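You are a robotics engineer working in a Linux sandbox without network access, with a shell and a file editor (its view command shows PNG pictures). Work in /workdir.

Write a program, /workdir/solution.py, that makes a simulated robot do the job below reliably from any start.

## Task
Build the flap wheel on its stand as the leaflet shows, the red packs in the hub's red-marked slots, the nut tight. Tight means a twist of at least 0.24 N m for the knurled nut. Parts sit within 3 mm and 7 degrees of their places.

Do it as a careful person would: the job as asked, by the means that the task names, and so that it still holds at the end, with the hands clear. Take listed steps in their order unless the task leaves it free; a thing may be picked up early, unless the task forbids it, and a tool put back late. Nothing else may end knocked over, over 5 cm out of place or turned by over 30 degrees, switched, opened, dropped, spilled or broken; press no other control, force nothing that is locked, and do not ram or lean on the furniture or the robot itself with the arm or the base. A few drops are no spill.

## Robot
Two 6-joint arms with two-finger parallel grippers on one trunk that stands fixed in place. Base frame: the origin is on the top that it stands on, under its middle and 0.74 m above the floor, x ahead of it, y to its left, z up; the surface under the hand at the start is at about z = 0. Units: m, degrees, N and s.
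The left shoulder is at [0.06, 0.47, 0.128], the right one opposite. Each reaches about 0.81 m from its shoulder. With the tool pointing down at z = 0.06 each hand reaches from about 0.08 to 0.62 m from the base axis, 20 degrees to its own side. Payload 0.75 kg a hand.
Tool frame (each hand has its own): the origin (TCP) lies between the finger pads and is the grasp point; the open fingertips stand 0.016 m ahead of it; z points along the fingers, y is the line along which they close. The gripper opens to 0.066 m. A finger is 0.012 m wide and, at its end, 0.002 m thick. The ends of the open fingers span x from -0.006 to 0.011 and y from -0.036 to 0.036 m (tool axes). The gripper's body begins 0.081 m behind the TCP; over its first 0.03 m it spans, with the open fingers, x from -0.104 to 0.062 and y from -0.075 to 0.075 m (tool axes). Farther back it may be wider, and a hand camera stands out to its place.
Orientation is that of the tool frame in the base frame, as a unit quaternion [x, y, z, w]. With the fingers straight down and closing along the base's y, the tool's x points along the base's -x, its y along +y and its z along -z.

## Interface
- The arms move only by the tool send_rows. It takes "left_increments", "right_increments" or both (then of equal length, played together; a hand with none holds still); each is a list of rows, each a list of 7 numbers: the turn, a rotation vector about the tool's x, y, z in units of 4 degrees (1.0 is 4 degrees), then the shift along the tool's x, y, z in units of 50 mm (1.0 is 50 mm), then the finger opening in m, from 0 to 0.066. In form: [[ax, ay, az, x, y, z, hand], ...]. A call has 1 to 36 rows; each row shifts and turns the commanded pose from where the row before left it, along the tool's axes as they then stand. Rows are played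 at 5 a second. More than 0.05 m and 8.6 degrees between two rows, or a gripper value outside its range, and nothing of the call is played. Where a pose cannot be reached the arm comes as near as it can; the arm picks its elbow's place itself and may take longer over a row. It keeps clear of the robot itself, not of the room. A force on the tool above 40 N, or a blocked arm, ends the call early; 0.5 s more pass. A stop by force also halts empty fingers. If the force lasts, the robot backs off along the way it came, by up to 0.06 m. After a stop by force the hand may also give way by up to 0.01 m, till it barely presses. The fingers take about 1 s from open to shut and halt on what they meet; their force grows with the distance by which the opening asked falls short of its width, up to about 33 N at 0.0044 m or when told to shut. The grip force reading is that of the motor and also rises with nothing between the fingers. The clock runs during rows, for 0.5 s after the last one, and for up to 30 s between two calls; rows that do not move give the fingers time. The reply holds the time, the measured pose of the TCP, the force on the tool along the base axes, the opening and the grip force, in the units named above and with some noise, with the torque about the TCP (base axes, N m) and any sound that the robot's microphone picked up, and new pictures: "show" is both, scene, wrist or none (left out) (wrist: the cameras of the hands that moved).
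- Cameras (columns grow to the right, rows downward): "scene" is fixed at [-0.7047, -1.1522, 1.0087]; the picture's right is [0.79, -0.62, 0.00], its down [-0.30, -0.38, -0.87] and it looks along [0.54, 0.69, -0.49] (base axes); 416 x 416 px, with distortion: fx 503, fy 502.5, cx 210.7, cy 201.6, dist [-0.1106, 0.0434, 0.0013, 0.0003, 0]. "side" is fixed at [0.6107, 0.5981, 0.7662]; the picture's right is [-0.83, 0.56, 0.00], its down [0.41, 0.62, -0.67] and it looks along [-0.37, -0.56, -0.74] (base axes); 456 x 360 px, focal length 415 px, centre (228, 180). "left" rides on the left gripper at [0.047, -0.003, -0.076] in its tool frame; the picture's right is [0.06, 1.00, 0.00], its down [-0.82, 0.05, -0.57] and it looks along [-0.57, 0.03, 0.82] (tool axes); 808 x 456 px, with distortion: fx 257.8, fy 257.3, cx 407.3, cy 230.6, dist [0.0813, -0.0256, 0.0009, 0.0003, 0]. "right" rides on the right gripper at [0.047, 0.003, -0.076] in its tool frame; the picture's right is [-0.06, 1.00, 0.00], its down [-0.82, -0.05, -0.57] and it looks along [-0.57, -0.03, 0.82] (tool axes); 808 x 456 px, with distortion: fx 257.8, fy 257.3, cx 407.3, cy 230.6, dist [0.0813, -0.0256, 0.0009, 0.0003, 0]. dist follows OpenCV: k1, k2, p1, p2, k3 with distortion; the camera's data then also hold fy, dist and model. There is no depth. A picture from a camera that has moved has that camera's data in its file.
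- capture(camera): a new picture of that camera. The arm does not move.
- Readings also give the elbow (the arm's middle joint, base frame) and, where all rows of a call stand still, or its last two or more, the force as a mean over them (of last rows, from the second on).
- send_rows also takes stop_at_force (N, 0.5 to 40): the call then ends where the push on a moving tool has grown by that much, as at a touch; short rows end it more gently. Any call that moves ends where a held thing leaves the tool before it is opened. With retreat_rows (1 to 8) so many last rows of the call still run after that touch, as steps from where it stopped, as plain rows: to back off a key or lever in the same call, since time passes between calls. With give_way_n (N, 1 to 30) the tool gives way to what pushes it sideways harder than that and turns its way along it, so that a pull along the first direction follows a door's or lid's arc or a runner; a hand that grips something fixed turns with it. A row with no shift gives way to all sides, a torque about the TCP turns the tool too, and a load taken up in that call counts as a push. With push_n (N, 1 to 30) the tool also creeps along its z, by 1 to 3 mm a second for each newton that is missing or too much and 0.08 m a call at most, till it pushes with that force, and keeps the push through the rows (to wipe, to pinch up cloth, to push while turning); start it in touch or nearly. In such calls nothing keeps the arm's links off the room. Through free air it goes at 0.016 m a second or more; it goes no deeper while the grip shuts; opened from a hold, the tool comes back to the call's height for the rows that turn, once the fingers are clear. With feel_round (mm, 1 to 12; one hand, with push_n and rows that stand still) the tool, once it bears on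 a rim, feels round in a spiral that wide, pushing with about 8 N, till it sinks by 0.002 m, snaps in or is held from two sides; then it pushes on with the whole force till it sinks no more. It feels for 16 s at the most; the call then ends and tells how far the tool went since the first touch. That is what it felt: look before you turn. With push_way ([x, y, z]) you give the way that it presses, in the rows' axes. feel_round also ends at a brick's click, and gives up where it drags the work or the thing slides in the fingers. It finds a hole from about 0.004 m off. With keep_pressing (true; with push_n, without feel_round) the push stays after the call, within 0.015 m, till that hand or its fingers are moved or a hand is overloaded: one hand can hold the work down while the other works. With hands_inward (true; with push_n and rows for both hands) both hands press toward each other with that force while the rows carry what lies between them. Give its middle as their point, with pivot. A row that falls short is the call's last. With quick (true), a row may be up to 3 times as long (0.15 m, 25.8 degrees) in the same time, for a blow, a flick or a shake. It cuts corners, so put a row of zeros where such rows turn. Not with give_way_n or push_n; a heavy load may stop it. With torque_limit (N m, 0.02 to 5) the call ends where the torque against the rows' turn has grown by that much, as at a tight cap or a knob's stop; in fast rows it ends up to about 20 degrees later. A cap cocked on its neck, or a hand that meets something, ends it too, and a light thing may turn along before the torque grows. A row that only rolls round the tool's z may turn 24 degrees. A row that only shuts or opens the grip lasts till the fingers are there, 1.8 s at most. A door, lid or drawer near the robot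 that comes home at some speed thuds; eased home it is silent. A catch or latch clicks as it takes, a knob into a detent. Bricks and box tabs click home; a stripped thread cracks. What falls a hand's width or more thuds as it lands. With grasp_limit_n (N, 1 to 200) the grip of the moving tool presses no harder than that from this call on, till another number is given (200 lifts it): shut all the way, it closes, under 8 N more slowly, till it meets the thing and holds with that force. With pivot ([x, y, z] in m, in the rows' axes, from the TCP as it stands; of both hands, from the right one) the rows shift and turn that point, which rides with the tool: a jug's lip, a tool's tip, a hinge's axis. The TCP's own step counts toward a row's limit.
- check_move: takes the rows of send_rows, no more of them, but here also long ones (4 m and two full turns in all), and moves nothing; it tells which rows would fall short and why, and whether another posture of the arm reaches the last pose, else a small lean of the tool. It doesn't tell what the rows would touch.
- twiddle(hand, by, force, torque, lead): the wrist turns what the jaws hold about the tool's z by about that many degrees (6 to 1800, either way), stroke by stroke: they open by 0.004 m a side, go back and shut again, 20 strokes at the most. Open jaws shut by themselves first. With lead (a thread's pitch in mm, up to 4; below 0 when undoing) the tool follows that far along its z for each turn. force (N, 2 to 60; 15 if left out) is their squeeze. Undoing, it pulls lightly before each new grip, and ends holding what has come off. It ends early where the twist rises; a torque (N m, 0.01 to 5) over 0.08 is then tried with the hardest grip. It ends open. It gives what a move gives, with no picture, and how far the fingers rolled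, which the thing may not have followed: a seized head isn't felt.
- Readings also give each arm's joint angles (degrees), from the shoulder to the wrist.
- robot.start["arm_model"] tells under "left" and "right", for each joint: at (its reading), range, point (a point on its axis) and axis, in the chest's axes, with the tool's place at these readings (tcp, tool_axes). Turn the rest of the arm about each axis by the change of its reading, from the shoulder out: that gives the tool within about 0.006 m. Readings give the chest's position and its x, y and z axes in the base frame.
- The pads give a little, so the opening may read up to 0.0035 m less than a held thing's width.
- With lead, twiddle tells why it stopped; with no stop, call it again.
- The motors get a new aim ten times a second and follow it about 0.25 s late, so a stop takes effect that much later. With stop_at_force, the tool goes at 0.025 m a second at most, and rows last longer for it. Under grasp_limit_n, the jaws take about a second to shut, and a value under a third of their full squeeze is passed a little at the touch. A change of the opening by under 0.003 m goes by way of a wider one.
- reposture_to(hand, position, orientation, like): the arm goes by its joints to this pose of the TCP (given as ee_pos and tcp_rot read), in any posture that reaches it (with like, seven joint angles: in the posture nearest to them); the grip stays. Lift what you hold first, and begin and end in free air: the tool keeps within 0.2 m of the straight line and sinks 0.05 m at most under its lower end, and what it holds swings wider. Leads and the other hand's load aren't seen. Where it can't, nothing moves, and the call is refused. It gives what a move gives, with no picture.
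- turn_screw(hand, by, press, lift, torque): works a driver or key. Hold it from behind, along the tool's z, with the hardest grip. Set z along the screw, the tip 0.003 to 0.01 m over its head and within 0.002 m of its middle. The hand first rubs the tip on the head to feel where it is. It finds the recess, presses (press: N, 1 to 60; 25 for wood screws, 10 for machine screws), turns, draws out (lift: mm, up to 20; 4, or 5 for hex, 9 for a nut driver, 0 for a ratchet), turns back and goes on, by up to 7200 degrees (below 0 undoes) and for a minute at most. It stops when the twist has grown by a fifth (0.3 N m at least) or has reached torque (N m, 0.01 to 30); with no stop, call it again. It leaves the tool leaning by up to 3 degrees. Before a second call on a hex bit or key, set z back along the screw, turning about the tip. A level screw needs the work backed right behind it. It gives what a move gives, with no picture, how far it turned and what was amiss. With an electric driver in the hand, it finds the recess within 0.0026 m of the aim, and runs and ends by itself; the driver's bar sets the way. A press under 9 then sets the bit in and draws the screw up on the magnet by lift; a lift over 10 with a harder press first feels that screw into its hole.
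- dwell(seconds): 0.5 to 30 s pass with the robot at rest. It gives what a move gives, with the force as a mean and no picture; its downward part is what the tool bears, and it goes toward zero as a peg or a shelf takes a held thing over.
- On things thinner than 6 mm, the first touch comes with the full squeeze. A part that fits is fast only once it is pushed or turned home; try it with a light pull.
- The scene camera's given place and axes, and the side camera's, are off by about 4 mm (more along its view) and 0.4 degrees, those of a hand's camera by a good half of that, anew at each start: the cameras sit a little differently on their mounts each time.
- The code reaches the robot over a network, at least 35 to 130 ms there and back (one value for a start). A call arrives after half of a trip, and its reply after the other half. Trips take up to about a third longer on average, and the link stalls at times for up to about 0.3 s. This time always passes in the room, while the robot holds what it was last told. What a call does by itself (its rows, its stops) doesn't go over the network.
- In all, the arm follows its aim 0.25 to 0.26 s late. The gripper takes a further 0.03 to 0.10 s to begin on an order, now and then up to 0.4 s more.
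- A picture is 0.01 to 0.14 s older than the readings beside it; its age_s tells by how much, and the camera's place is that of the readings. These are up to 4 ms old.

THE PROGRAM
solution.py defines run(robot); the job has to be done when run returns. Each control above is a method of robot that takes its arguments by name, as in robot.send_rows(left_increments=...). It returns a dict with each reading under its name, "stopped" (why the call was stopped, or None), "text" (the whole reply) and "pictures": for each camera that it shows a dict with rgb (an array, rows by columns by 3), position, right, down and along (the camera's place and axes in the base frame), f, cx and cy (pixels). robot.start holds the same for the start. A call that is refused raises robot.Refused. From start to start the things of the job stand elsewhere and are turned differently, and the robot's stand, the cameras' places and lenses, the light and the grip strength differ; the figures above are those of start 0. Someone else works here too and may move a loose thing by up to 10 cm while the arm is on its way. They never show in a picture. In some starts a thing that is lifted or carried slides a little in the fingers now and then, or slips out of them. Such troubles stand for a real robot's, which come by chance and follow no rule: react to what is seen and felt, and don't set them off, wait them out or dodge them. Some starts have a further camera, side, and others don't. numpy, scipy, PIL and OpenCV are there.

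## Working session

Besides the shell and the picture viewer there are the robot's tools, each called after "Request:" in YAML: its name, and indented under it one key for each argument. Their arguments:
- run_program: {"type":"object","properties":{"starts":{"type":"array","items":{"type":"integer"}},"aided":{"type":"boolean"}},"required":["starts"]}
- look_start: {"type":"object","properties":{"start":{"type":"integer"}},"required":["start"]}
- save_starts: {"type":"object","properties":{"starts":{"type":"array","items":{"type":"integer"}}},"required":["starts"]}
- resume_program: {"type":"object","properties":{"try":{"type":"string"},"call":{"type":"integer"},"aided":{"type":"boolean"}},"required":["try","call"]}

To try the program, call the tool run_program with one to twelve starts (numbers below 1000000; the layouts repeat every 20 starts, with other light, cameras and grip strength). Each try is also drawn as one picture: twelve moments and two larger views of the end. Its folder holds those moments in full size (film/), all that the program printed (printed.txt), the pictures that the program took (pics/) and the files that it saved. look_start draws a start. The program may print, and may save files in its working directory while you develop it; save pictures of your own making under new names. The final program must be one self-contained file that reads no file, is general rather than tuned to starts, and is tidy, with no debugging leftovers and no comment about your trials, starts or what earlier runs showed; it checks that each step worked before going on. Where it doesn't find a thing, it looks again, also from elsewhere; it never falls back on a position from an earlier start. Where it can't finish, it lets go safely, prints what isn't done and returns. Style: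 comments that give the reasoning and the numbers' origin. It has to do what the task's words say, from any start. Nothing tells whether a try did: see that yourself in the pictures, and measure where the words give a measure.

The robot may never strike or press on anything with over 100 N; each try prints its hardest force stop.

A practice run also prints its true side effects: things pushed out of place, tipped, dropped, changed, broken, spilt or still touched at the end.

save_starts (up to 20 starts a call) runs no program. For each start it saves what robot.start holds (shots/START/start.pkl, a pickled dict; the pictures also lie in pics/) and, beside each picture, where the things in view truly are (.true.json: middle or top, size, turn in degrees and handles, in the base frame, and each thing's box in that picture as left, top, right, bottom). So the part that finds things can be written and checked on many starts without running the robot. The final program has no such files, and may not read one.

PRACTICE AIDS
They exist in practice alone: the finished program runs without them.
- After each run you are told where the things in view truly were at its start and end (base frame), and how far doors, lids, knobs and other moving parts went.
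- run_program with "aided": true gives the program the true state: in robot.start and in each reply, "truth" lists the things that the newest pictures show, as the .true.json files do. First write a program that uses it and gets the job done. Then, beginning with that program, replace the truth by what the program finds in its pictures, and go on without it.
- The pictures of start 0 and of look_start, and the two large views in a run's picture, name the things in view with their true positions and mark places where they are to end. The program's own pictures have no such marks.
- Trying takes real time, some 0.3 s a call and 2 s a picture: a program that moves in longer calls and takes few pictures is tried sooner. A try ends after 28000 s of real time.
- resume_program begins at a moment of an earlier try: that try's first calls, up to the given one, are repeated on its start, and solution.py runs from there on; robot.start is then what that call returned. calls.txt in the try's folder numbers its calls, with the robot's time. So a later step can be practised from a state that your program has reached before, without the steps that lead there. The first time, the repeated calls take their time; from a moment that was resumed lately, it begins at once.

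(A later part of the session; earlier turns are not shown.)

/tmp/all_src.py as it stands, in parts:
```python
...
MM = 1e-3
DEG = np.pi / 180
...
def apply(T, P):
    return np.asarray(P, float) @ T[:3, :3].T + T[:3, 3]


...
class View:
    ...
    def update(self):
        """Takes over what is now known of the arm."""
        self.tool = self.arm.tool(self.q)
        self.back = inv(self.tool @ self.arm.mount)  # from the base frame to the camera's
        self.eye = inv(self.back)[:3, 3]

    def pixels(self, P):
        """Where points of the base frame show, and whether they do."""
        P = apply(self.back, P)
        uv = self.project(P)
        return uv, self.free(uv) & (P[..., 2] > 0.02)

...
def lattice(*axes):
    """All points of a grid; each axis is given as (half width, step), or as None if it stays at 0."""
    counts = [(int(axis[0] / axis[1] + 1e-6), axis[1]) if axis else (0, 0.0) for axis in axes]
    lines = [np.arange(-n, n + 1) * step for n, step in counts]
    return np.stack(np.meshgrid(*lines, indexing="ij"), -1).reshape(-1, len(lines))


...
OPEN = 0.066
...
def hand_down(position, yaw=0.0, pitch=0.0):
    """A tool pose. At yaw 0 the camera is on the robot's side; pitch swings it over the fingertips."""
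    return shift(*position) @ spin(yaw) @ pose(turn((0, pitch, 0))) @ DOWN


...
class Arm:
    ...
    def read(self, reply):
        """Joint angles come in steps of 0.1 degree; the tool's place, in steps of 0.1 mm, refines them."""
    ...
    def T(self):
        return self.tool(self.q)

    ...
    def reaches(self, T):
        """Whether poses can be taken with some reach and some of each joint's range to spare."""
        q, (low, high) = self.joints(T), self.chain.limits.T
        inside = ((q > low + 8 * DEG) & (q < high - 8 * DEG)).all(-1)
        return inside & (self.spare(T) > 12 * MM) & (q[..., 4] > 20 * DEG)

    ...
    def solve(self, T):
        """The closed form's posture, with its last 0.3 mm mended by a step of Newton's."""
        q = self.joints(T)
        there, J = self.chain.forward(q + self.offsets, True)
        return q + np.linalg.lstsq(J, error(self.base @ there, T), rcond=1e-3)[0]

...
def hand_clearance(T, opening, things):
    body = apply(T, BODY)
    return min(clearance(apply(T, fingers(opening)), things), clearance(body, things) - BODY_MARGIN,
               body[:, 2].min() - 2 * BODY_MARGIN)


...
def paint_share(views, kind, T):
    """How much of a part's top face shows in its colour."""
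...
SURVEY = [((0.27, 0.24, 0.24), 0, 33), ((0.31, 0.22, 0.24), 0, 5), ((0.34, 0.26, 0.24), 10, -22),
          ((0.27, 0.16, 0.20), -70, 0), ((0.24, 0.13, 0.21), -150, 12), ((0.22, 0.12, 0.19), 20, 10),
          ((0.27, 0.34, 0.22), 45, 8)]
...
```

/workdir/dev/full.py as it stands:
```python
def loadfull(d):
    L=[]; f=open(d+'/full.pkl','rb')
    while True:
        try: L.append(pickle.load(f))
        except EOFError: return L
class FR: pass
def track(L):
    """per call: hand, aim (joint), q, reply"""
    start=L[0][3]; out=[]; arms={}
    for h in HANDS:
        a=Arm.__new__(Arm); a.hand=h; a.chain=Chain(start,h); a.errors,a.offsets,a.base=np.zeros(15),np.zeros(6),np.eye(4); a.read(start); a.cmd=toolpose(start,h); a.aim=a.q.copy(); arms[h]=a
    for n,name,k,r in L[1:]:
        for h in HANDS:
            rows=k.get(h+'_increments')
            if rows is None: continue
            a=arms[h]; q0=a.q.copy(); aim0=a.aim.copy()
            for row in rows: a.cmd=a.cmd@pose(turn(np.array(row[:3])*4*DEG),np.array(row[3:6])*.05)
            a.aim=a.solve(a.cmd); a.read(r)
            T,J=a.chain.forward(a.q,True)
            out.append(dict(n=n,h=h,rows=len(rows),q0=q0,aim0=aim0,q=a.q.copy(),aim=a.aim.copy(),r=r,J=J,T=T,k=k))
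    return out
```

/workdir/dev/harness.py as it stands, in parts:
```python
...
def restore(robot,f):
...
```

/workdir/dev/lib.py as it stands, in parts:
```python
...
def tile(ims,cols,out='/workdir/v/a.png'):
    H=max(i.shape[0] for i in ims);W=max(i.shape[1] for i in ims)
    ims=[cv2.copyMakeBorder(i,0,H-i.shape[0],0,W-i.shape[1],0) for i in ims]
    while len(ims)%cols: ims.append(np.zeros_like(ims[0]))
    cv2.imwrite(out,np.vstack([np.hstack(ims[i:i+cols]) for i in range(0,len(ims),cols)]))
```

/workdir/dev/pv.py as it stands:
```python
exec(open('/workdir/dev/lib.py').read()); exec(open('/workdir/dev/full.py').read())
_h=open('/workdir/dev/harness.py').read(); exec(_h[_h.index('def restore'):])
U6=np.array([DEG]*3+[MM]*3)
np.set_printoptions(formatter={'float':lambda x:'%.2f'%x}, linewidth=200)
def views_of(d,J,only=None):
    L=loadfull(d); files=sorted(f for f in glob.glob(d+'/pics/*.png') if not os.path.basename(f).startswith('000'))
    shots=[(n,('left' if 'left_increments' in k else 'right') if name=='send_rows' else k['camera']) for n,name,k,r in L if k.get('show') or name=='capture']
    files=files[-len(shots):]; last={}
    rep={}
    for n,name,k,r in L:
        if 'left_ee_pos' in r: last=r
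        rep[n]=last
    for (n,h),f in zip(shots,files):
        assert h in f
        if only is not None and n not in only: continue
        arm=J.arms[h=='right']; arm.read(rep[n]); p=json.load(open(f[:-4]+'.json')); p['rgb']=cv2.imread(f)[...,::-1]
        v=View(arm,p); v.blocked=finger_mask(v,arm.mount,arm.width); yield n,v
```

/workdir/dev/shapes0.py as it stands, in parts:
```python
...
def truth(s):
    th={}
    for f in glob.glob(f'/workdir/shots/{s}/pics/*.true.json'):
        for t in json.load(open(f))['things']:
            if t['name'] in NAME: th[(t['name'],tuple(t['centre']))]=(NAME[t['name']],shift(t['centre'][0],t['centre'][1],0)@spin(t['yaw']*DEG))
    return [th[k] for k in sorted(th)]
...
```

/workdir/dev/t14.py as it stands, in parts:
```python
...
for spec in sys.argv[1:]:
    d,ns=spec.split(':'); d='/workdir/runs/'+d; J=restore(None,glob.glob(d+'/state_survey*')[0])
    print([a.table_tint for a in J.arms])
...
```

View /workdir/v/b.png

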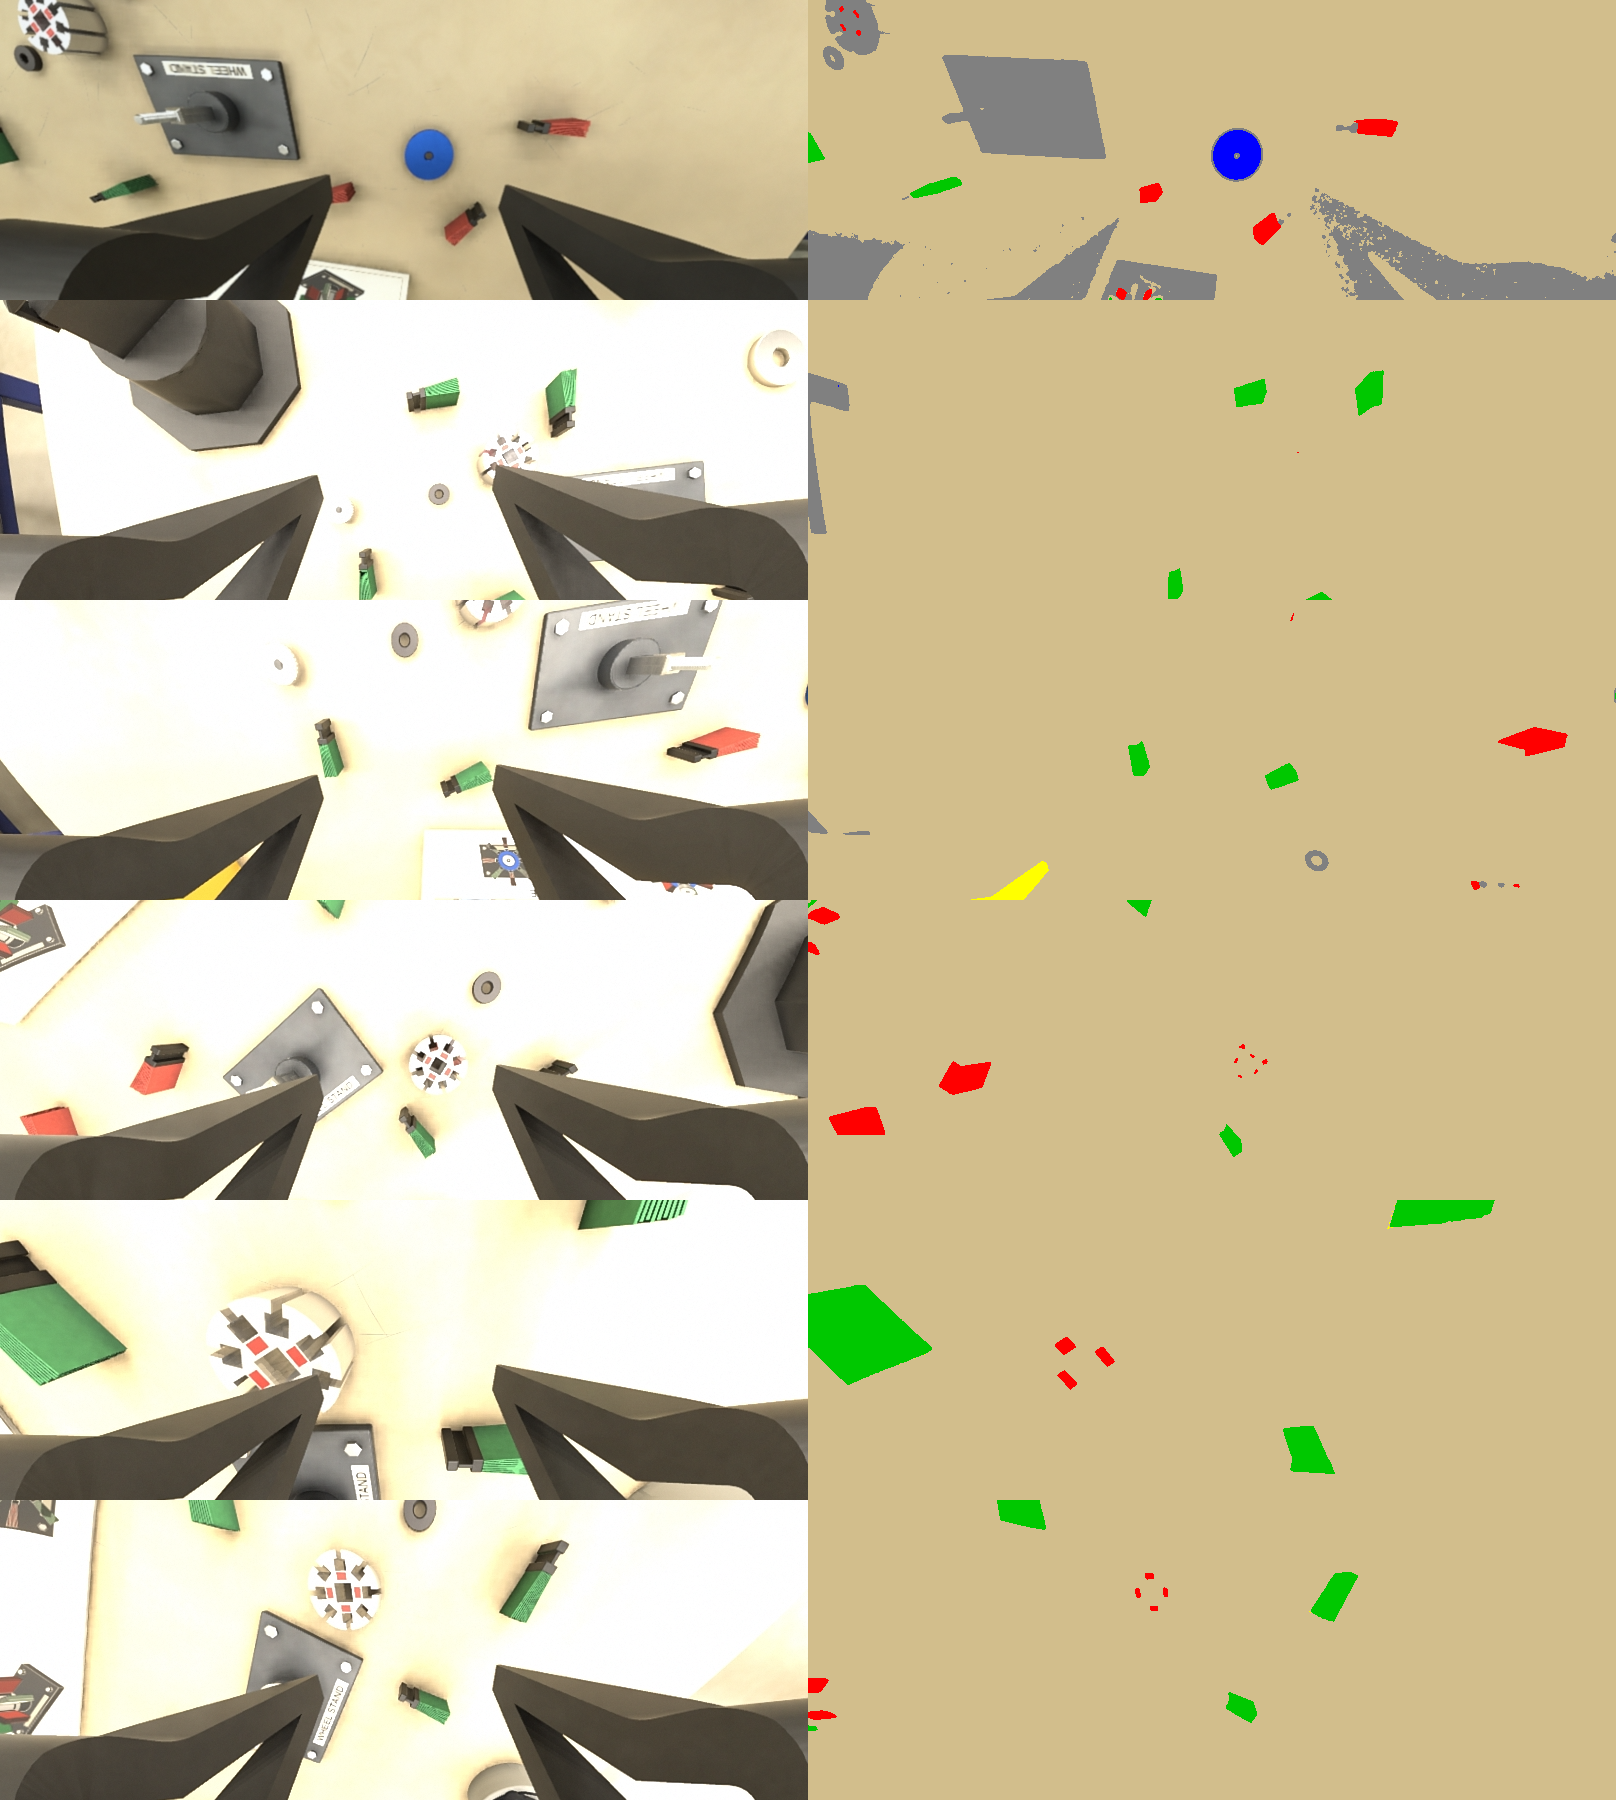

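View /workdir/v/a.png

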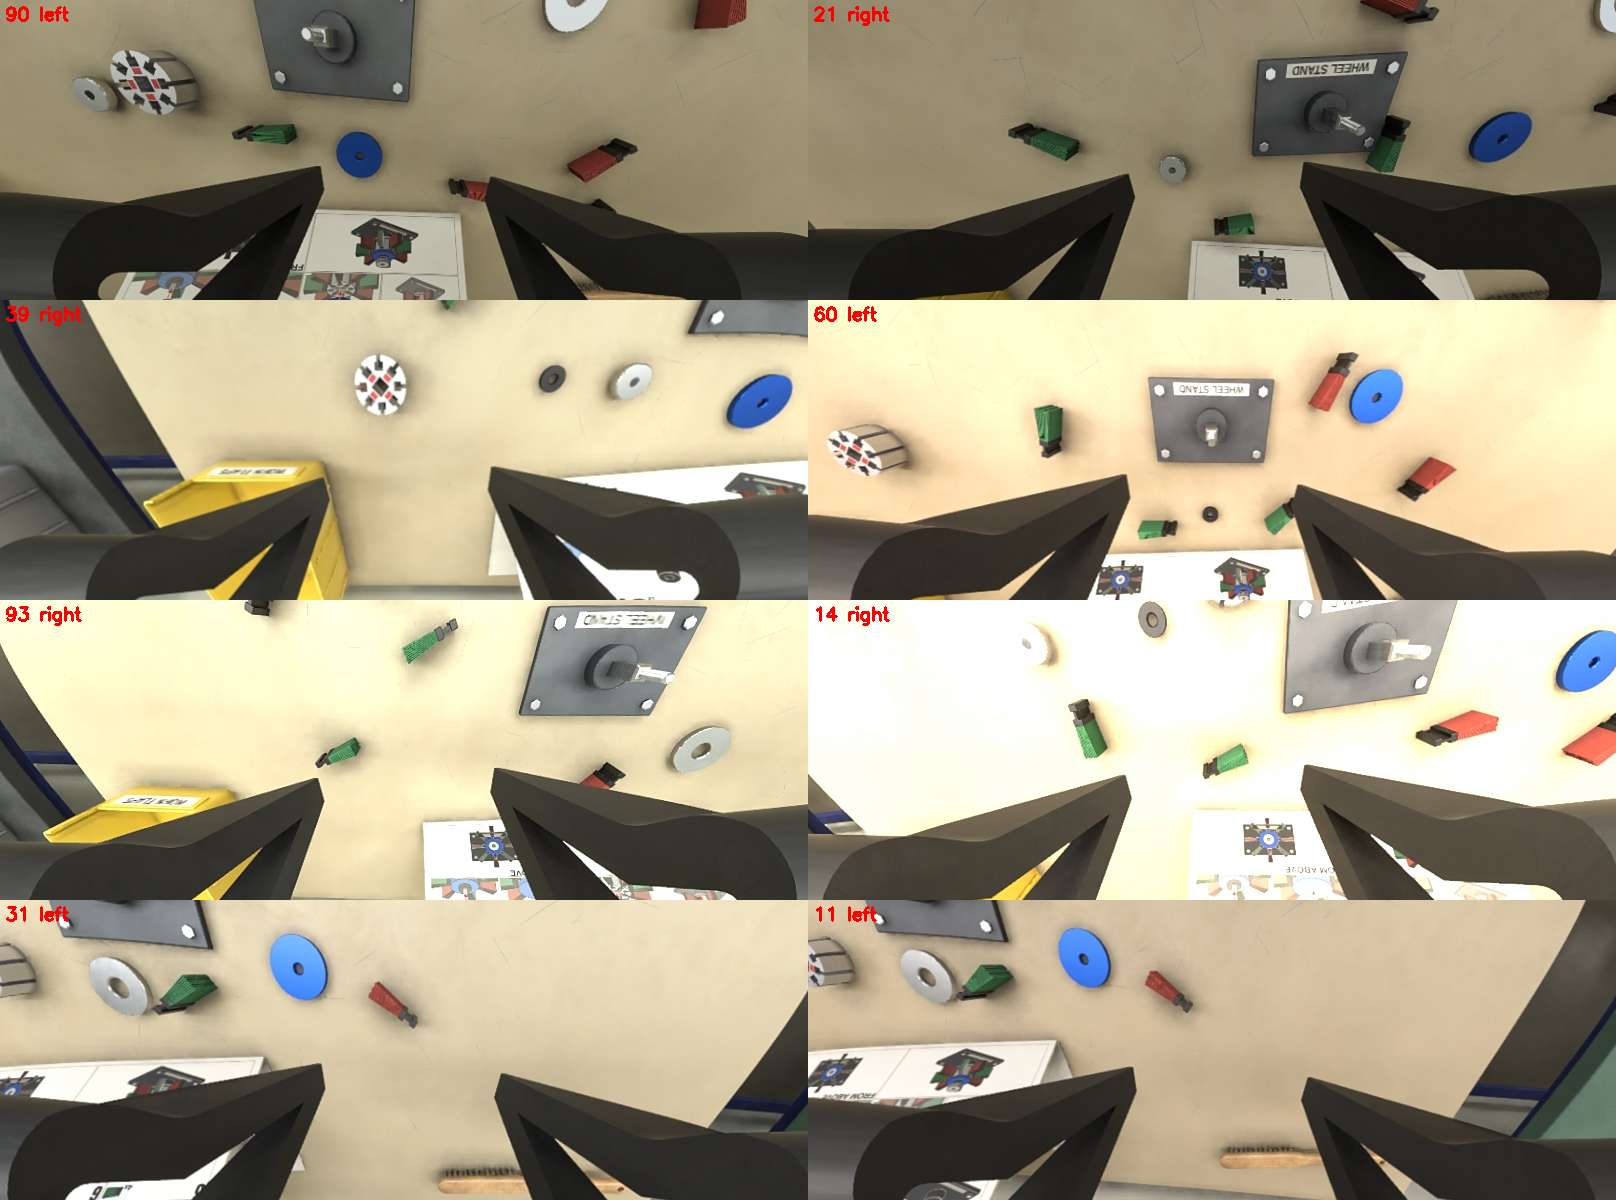

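```bash
cd /workdir && ls runs/019_start*/ov/*measure_nut* && cat > dev/t16.py <<'EOF'
exec(open('/workdir/dev/pv.py').read())
import re
ims=[]
for f in sorted(glob.glob('/workdir/runs/019_start*/ov/*measure_nut*')):
    d=f.split('/ov/')[0]; n=int(os.path.basename(f)[:4])
    st=[s for s in sorted(glob.glob(d+'/state_*'),key=lambda s:int(s[-8:-4])) if int(s[-8:-4])<=n][-1]
    J=restore(None,st)
    for _,v in views_of(d,J,[n]):
        ims.append(cv2.resize(v.rgb[70:210,337:477,::-1],None,fx=3,fy=3,interpolation=cv2.INTER_CUBIC))
tile(ims,4)
EOF
python dev/t16.py; grep -h "measure nut" runs/019_start*/notes.txt
```

```text
runs/019_start10/ov/0207_measure_nut.jpg
runs/019_start12/ov/0249_measure_nut.jpg
runs/019_start13/ov/0248_measure_nut.jpg
runs/019_start15/ov/0282_measure_nut.jpg
runs/019_start15/ov/0288_measure_nut.jpg
runs/019_start15/ov/0294_measure_nut.jpg
runs/019_start16/ov/0193_measure_nut.jpg
runs/019_start17/ov/0260_measure_nut.jpg
[207] measure nut q0.47 [0.01 0.01 0.00 0.05 -0.15 0.19]
[249] measure nut q0.62 [0.00 -0.00 0.00 -0.21 -1.08 0.74]
[248] measure nut q0.48 [-0.01 0.00 0.00 0.01 -0.44 0.08]
[282] measure nut q0.28 [-0.00 0.01 0.00 -1.01 0.09 0.55]
[288] measure nut q0.34 [0.01 0.01 0.00 -0.98 0.40 0.96]
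[294] measure nut q0.50 [0.00 -0.00 -0.00 0.36 0.32 -0.38]
[193] measure nut q0.72 [0.01 -0.02 0.00 -0.00 -0.14 0.60]
[260] measure nut q0.54 [0.00 0.01 -0.00 0.54 -0.46 0.07]
```

View /workdir/v/a.png

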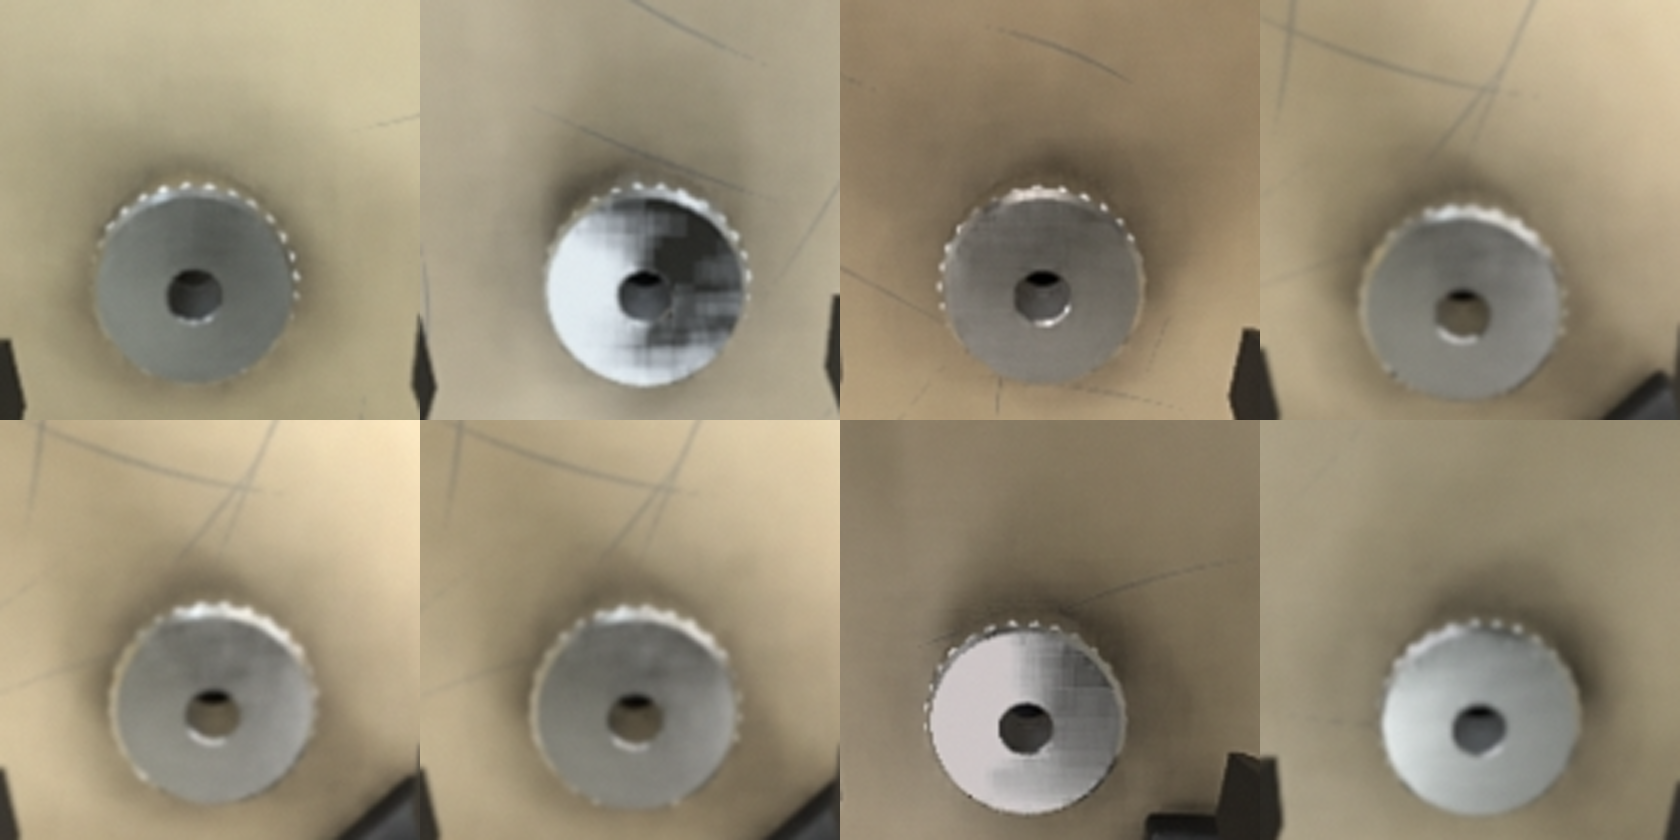

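```bash
cd /workdir && cat > dev/t17.py <<'EOF'
# when was a part moved: paint share at its survey place in each later view
exec(open('/workdir/dev/pv.py').read())
for d,kind,upto in (('019_start16','cover',165),('019_start17','hub',40),('019_start14','hub',45)):
    d='/workdir/runs/'+d; J=restore(None,glob.glob(d+'/state_survey*')[0])
    P=[p for p in J.loose if p.kind==kind]
    if not P: print(d,'not in survey'); continue
    p=P[0]; print(d,kind,p.T[:2,3]*100); out=[]
    for n,v in views_of(d,J,range(upto)):
        if v.pixels(apply(p.T,p.shape.P))[1].mean()>.6: out.append('%d%s:%.1f'%(n,v.arm.hand[0],paint_share([v],kind,p.T)))
    print(' '.join(out))
EOF
python dev/t17.py; grep -n "PICK\|TROUBLE" runs/019_start16/notes.txt | sed -n 8,16p; grep -n "PICK\|TROUBLE" runs/019_start17/notes.txt | head -5
cat > dev/t18.py <<'EOF'
exec(open('/workdir/dev/pv.py').read())
ims=[]
for d,xy in (('019_start15',(.06,-.23)),('019_start16',(.0486,.1965))):
    d='/workdir/runs/'+d; J=restore(None,glob.glob(d+'/state_survey*')[0])
    for n,v in views_of(d,J,range(18)):
        uv,ok=v.pixels(np.array([[*xy,.02]]))
        if ok[0]:
            im=v.rgb[:300,:,::-1].copy(); cv2.circle(im,tuple(uv[0].astype(int)),30,(255,0,255),1); cv2.putText(im,d[-2:]+' %d'%n,(5,20),0,.6,(0,0,255),2); ims.append(im)
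tile(ims,2)
EOF
python dev/t18.py
```

```text
/workdir/runs/019_start16 cover [29.06 -12.17]
4l:1.0 6l:1.0 8l:1.0 12r:0.9 14r:1.0 15r:1.0 16r:1.0 24l:1.0 27l:1.0 29l:1.0 32l:1.0 34r:1.0 38r:1.0 76l:1.0 80l:1.0 81l:1.0 84l:1.0 87l:1.0 88l:1.0 89l:1.0 91l:0.3 96l:0.2 108l:1.0 121r:1.0 126r:1.0 127r:1.0 129r:1.0 132r:1.0 134r:1.0 161r:0.0 163r:0.0 164r:0.0
/workdir/runs/019_start17 hub [15.44 -5.08]
3l:1.0 11r:1.0 15r:1.0 16r:1.0 34l:0.0 37r:0.0 38r:0.0 39r:0.0
/workdir/runs/019_start14 not in survey
130:[119] PICK right green [9.28 -21.45] pitch 4
147:[132] PICK right green [12.19 -14.35] pitch 4
164:[146] PICK right green [16.27 -31.38] pitch 12
181:[160] PICK right cover [29.06 -12.17] pitch 0
183:[161] TROUBLE the cover is not where it was
185:[165] PICK right cover [38.69 -14.25] pitch 0
202:[178] PICK right spacer [34.98 -5.19] pitch 0
219:[191] PICK left nut [17.09 13.80] pitch 0
2:[17] PICK left flange [22.63 24.05] pitch 0
23:[33] PICK left hub [15.44 -5.08] pitch 0
25:[34] TROUBLE the hub is not where it was
27:[39] PICK left hub [10.56 -8.71] pitch 0
48:[55] PICK left green [31.76 5.05] pitch 0
```

View /workdir/v/a.png

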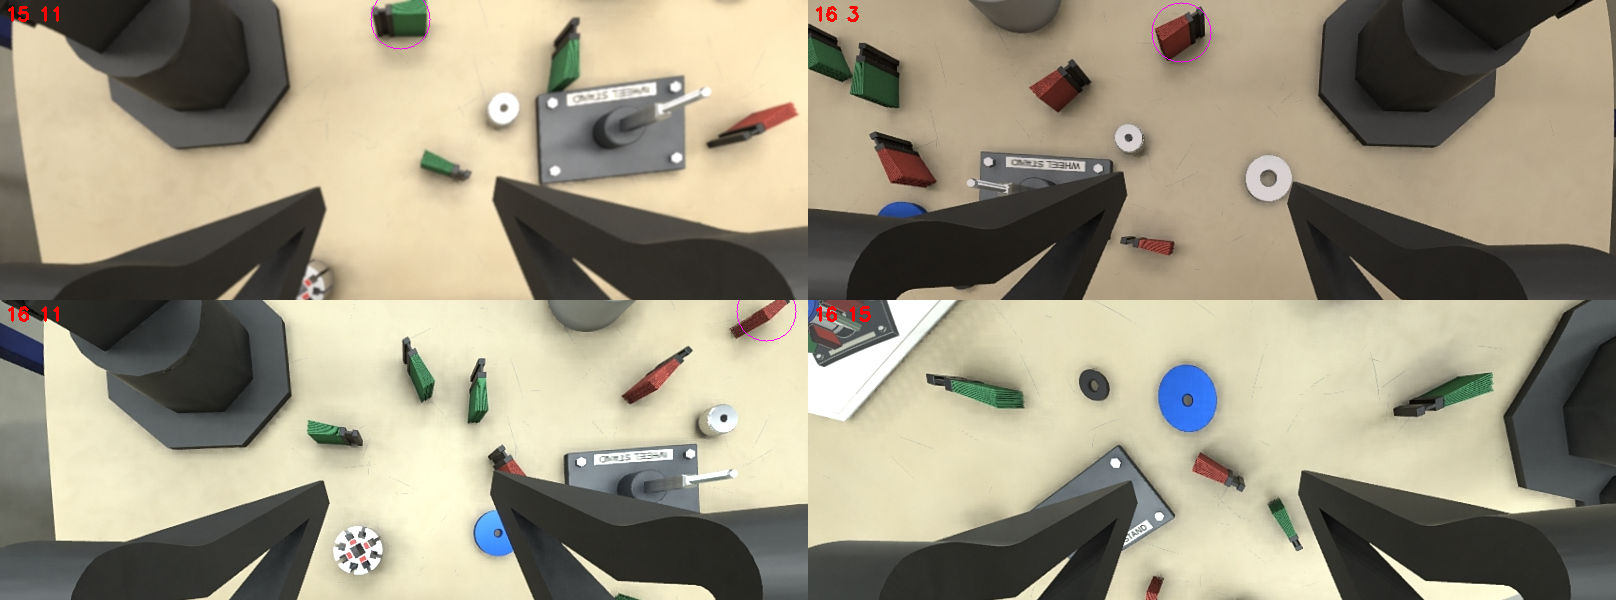

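```bash
cd /workdir && cat > dev/t19.py <<'EOF'
exec(open('/workdir/dev/pv.py').read())
exec('NAME='+open('/workdir/dev/shapes0.py').read().split('NAME=')[1].split('def fingers')[0])
d='/workdir/runs/019_start10'; J=restore(None,glob.glob(d+'/state_survey*')[0])
V=[v for n,v in views_of(d,J,range(18))]
G=lattice((0.5,.005),(0.75,.005)).reshape(201,301,2)+(0.3,0)
def cover(S):
    cnt=np.zeros(G.shape[:2]); 
    for arm in J.arms:
        v=[v for v in V if v.arm is arm][0]
        for p,yaw,pitch in S:
            goal=hand_down(np.multiply(p,(1,arm.side,1)),yaw*arm.side*DEG,pitch*DEG); v.q=arm.solve(goal); v.update()
            if arm.side==1: print(p,yaw,pitch,arm.reaches(goal),arm.solve(goal)/DEG,'clear %.0f'%(hand_clearance(goal,OPEN,J.fixtures[:3])/MM))
            ok=np.ones(G.shape[:2],bool)
            for dx,dy,z in [(.025,0,0),(-.025,0,0),(0,.025,0),(0,-.025,0),(0.02,0,.036),(-.02,0,.036),(0,.02,.036),(0,-.02,.036)]:
                P=np.dstack([G+(dx,dy),np.full(G.shape[:2],z)]); ok&=v.pixels(P)[1]
            cnt+=ok*(np.linalg.norm(P-v.eye,axis=2)<.5)
    im=cv2.applyColorMap(np.uint8(np.minimum(cnt,5)*50),cv2.COLORMAP_VIRIDIS)
    im=cv2.resize(im,None,fx=3,fy=3,interpolation=cv2.INTER_NEAREST)
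    for s in range(20):
        for k,T in truth(s):
            c=(T[:2,3]-G[0,0])/.005*3; cv2.circle(im,(int(c[1]),int(c[0])),3,(0,0,255),-1)
    for c in ((0,0),(.06,.47),(.06,-.47)):
        c=(np.array(c)-G[0,0])/.005*3; cv2.circle(im,(int(c[1]),int(c[0])),25,(255,255,255),1)
    return im
S2=eval(sys.argv[1])
tile([cover(SURVEY),cover(S2)],2)
EOF
python dev/t19.py "[((0.27, 0.24, 0.24), 0, 33),((0.17, 0.22, 0.24), 0, 33), ((0.31, 0.22, 0.24), 0, 5), ((0.34, 0.26, 0.24), 10, -22),((0.27, 0.16, 0.20), -70, 0), ((0.24, 0.13, 0.21), -150, 12), ((0.22, 0.12, 0.19), 20, 10),((0.27, 0.34, 0.22), 45, 8)]"
```

```text
(0.27, 0.24, 0.24) 0 33 True [36.56 7.10 84.94 19.48 115.32 39.57] clear 26
(0.31, 0.22, 0.24) 0 5 True [43.79 1.93 85.53 2.34 97.33 42.92] clear 26
(0.34, 0.26, 0.24) 10 -22 True [47.96 -9.86 101.42 -20.01 78.08 59.22] clear 26
(0.27, 0.16, 0.2) -70 0 True [56.47 3.73 90.81 -1.09 86.65 -14.66] clear 26
(0.24, 0.13, 0.21) -150 12 True [68.71 6.38 86.34 -12.93 90.21 -82.07] clear 26
(0.22, 0.12, 0.19) 20 10 True [60.87 6.75 89.43 8.88 86.71 78.83] clear 26
(0.27, 0.34, 0.22) 45 8 True [26.71 -19.21 111.55 6.39 91.33 70.45] clear 26
(0.27, 0.24, 0.24) 0 33 True [36.56 7.10 84.94 19.48 115.32 39.57] clear 26
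(0.17, 0.22, 0.24) 0 33 True [49.49 -4.36 98.94 24.39 107.94 51.21] clear 26
(0.31, 0.22, 0.24) 0 5 True [43.79 1.93 85.53 2.34 97.33 42.92] clear 26
(0.34, 0.26, 0.24) 10 -22 True [47.96 -9.86 101.42 -20.01 78.08 59.22] clear 26
(0.27, 0.16, 0.2) -70 0 True [56.47 3.73 90.81 -1.09 86.65 -14.66] clear 26
(0.24, 0.13, 0.21) -150 12 True [68.71 6.38 86.34 -12.93 90.21 -82.07] clear 26
(0.22, 0.12, 0.19) 20 10 True [60.87 6.75 89.43 8.88 86.71 78.83] clear 26
(0.27, 0.34, 0.22) 45 8 True [26.71 -19.21 111.55 6.39 91.33 70.45] clear 26
```

View /workdir/v/a.png

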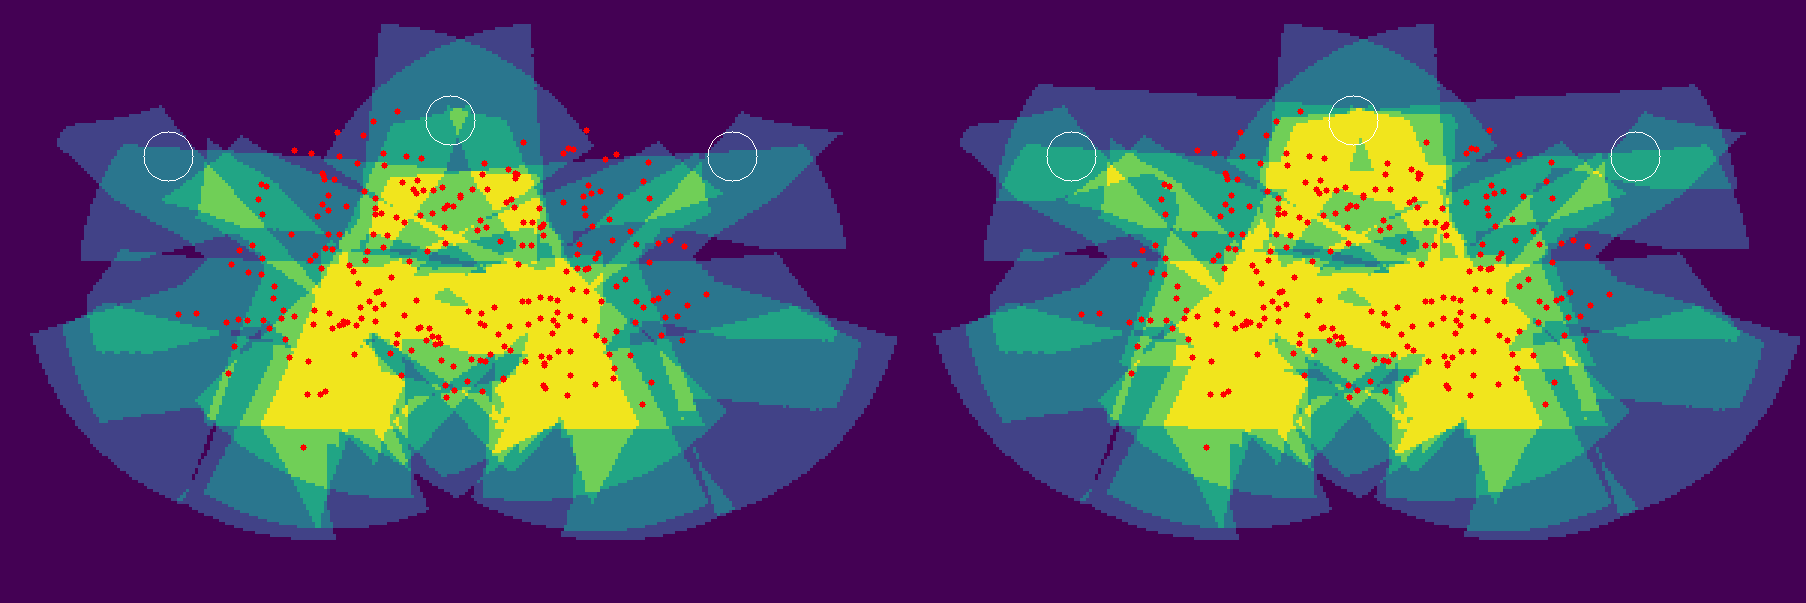

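View /workdir/runs/019_start15/film.png

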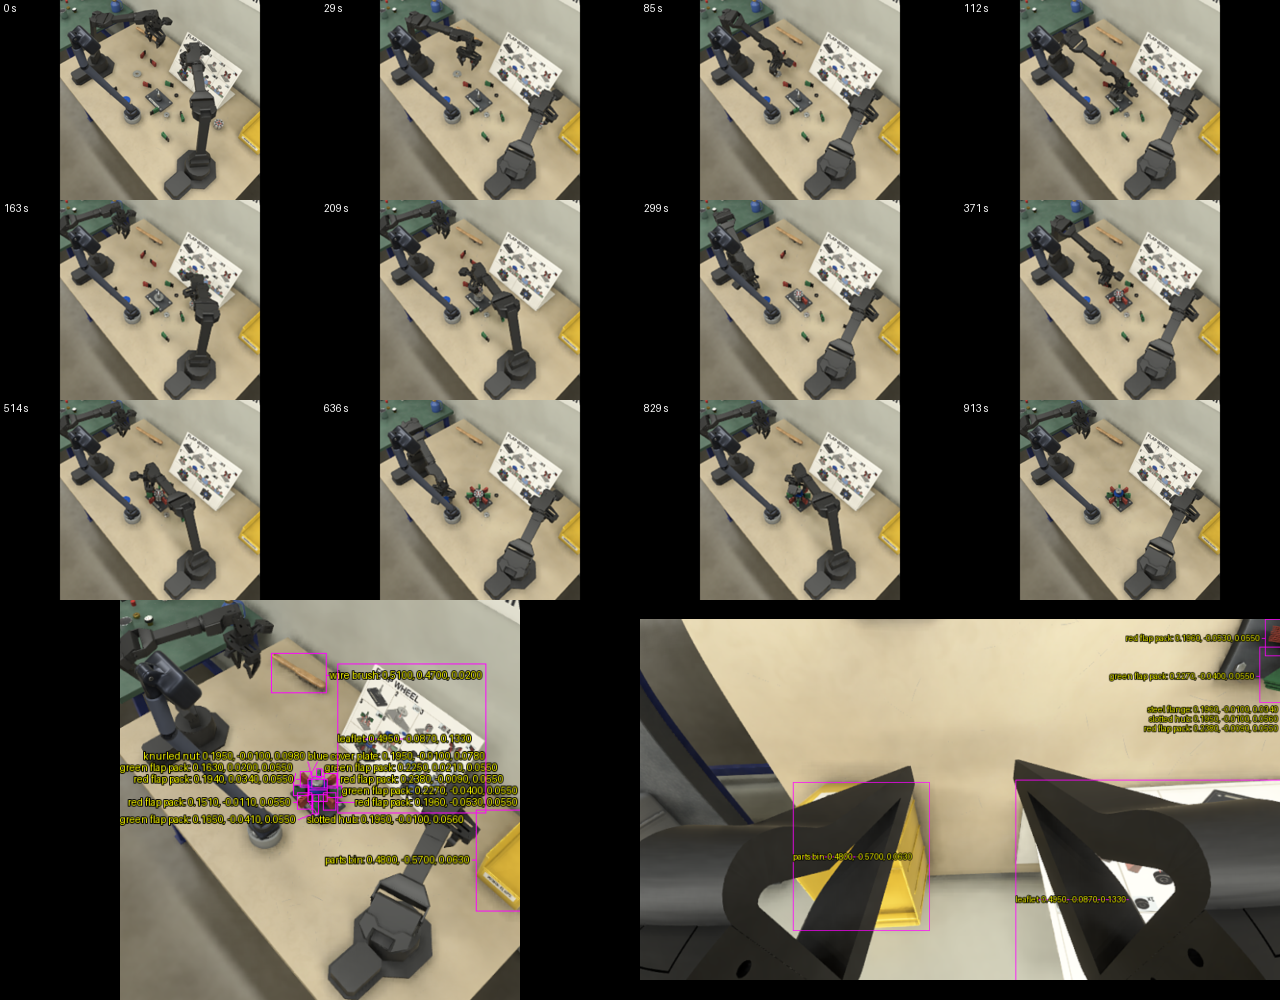

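```bash
cd /workdir && python dev/t19.py "[((0.25, 0.40, 0.24), 0, 0),((0.27, 0.24, 0.24), 0, 33),((0.12, 0.22, 0.24), 0, 25), ((0.15, 0.20, 0.24), 90, 20), ((0.31, 0.22, 0.24), 0, 5), ((0.34, 0.26, 0.24), 10, -22),((0.27, 0.16, 0.20), -70, 0), ((0.24, 0.13, 0.21), -150, 12), ((0.22, 0.12, 0.19), 20, 10),((0.27, 0.34, 0.22), 45, 8)]" | tail -10
```

```text
(0.25, 0.4, 0.24) 0 0 True [21.53 -29.22 115.02 -1.23 95.30 20.37] clear 26
(0.27, 0.24, 0.24) 0 33 True [36.56 7.10 84.94 19.48 115.32 39.57] clear 26
(0.12, 0.22, 0.24) 0 25 True [60.57 -12.61 104.97 20.84 101.11 60.95] clear 26
(0.15, 0.2, 0.24) 90 20 True [66.51 -25.50 114.74 7.35 73.64 154.14] clear 26
(0.31, 0.22, 0.24) 0 5 True [43.79 1.93 85.53 2.34 97.33 42.92] clear 26
(0.34, 0.26, 0.24) 10 -22 True [47.96 -9.86 101.42 -20.01 78.08 59.22] clear 26
(0.27, 0.16, 0.2) -70 0 True [56.47 3.73 90.81 -1.09 86.65 -14.66] clear 26
(0.24, 0.13, 0.21) -150 12 True [68.71 6.38 86.34 -12.93 90.21 -82.07] clear 26
(0.22, 0.12, 0.19) 20 10 True [60.87 6.75 89.43 8.88 86.71 78.83] clear 26
(0.27, 0.34, 0.22) 45 8 True [26.71 -19.21 111.55 6.39 91.33 70.45] clear 26
```

View /workdir/v/a.png

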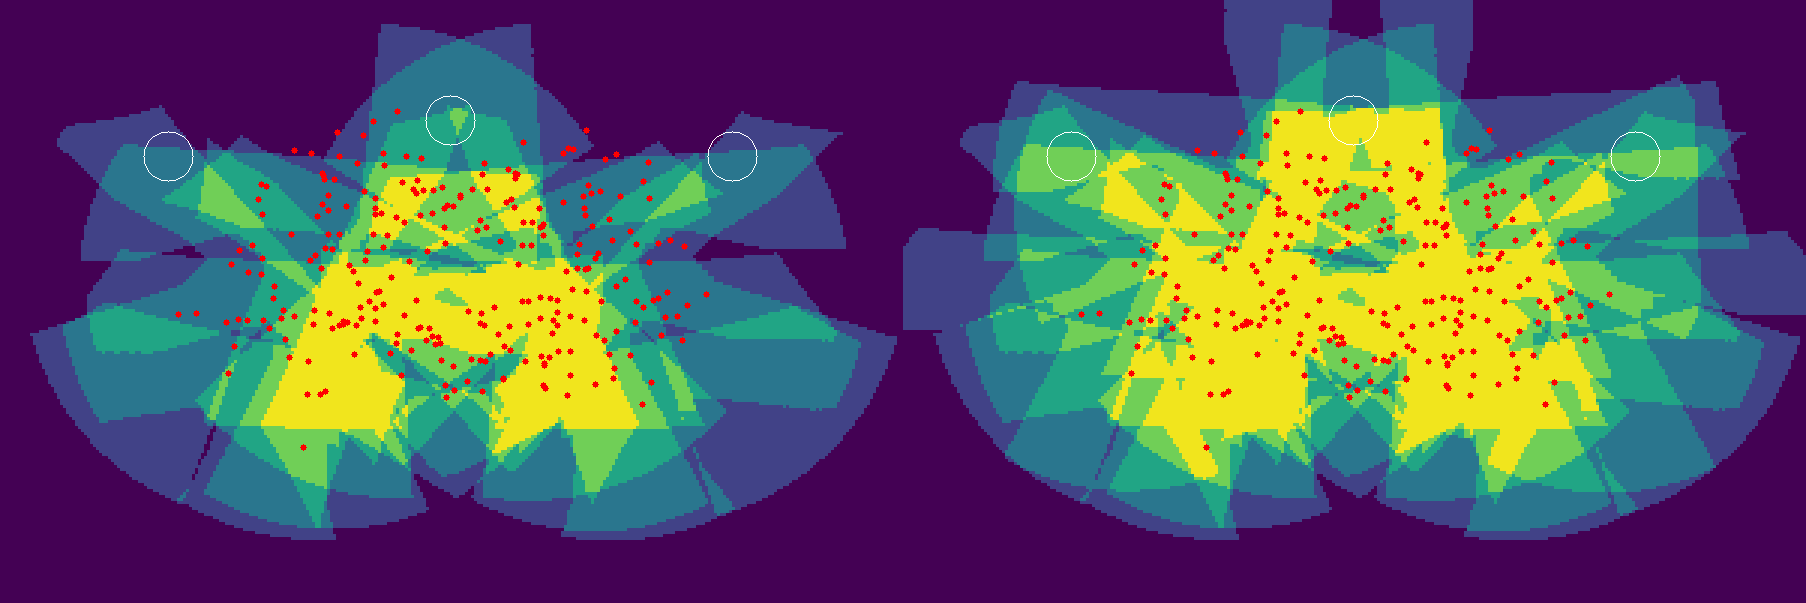

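```bash
cd /workdir && python dev/t19.py "[((0.25, 0.40, 0.24), 0, 0),((0.27, 0.24, 0.24), 0, 33),((0.12, 0.22, 0.24), 0, 25), ((0.12, 0.18, 0.24), -90, 15), ((0.31, 0.22, 0.24), 0, 5), ((0.34, 0.26, 0.24), 10, -22),((0.27, 0.16, 0.20), -70, 0), ((0.24, 0.13, 0.21), -150, 12), ((0.22, 0.12, 0.19), 20, 10),((0.27, 0.34, 0.22), 45, 8)]" | tail -10
```

```text
(0.25, 0.4, 0.24) 0 0 True [21.53 -29.22 115.02 -1.23 95.30 20.37] clear 26
(0.27, 0.24, 0.24) 0 33 True [36.56 7.10 84.94 19.48 115.32 39.57] clear 26
(0.12, 0.22, 0.24) 0 25 True [60.57 -12.61 104.97 20.84 101.11 60.95] clear 26
(0.12, 0.18, 0.24) -90 15 True [80.38 -1.68 91.01 -3.64 106.61 -11.15] clear 26
(0.31, 0.22, 0.24) 0 5 True [43.79 1.93 85.53 2.34 97.33 42.92] clear 26
(0.34, 0.26, 0.24) 10 -22 True [47.96 -9.86 101.42 -20.01 78.08 59.22] clear 26
(0.27, 0.16, 0.2) -70 0 True [56.47 3.73 90.81 -1.09 86.65 -14.66] clear 26
(0.24, 0.13, 0.21) -150 12 True [68.71 6.38 86.34 -12.93 90.21 -82.07] clear 26
(0.22, 0.12, 0.19) 20 10 True [60.87 6.75 89.43 8.88 86.71 78.83] clear 26
(0.27, 0.34, 0.22) 45 8 True [26.71 -19.21 111.55 6.39 91.33 70.45] clear 26
```

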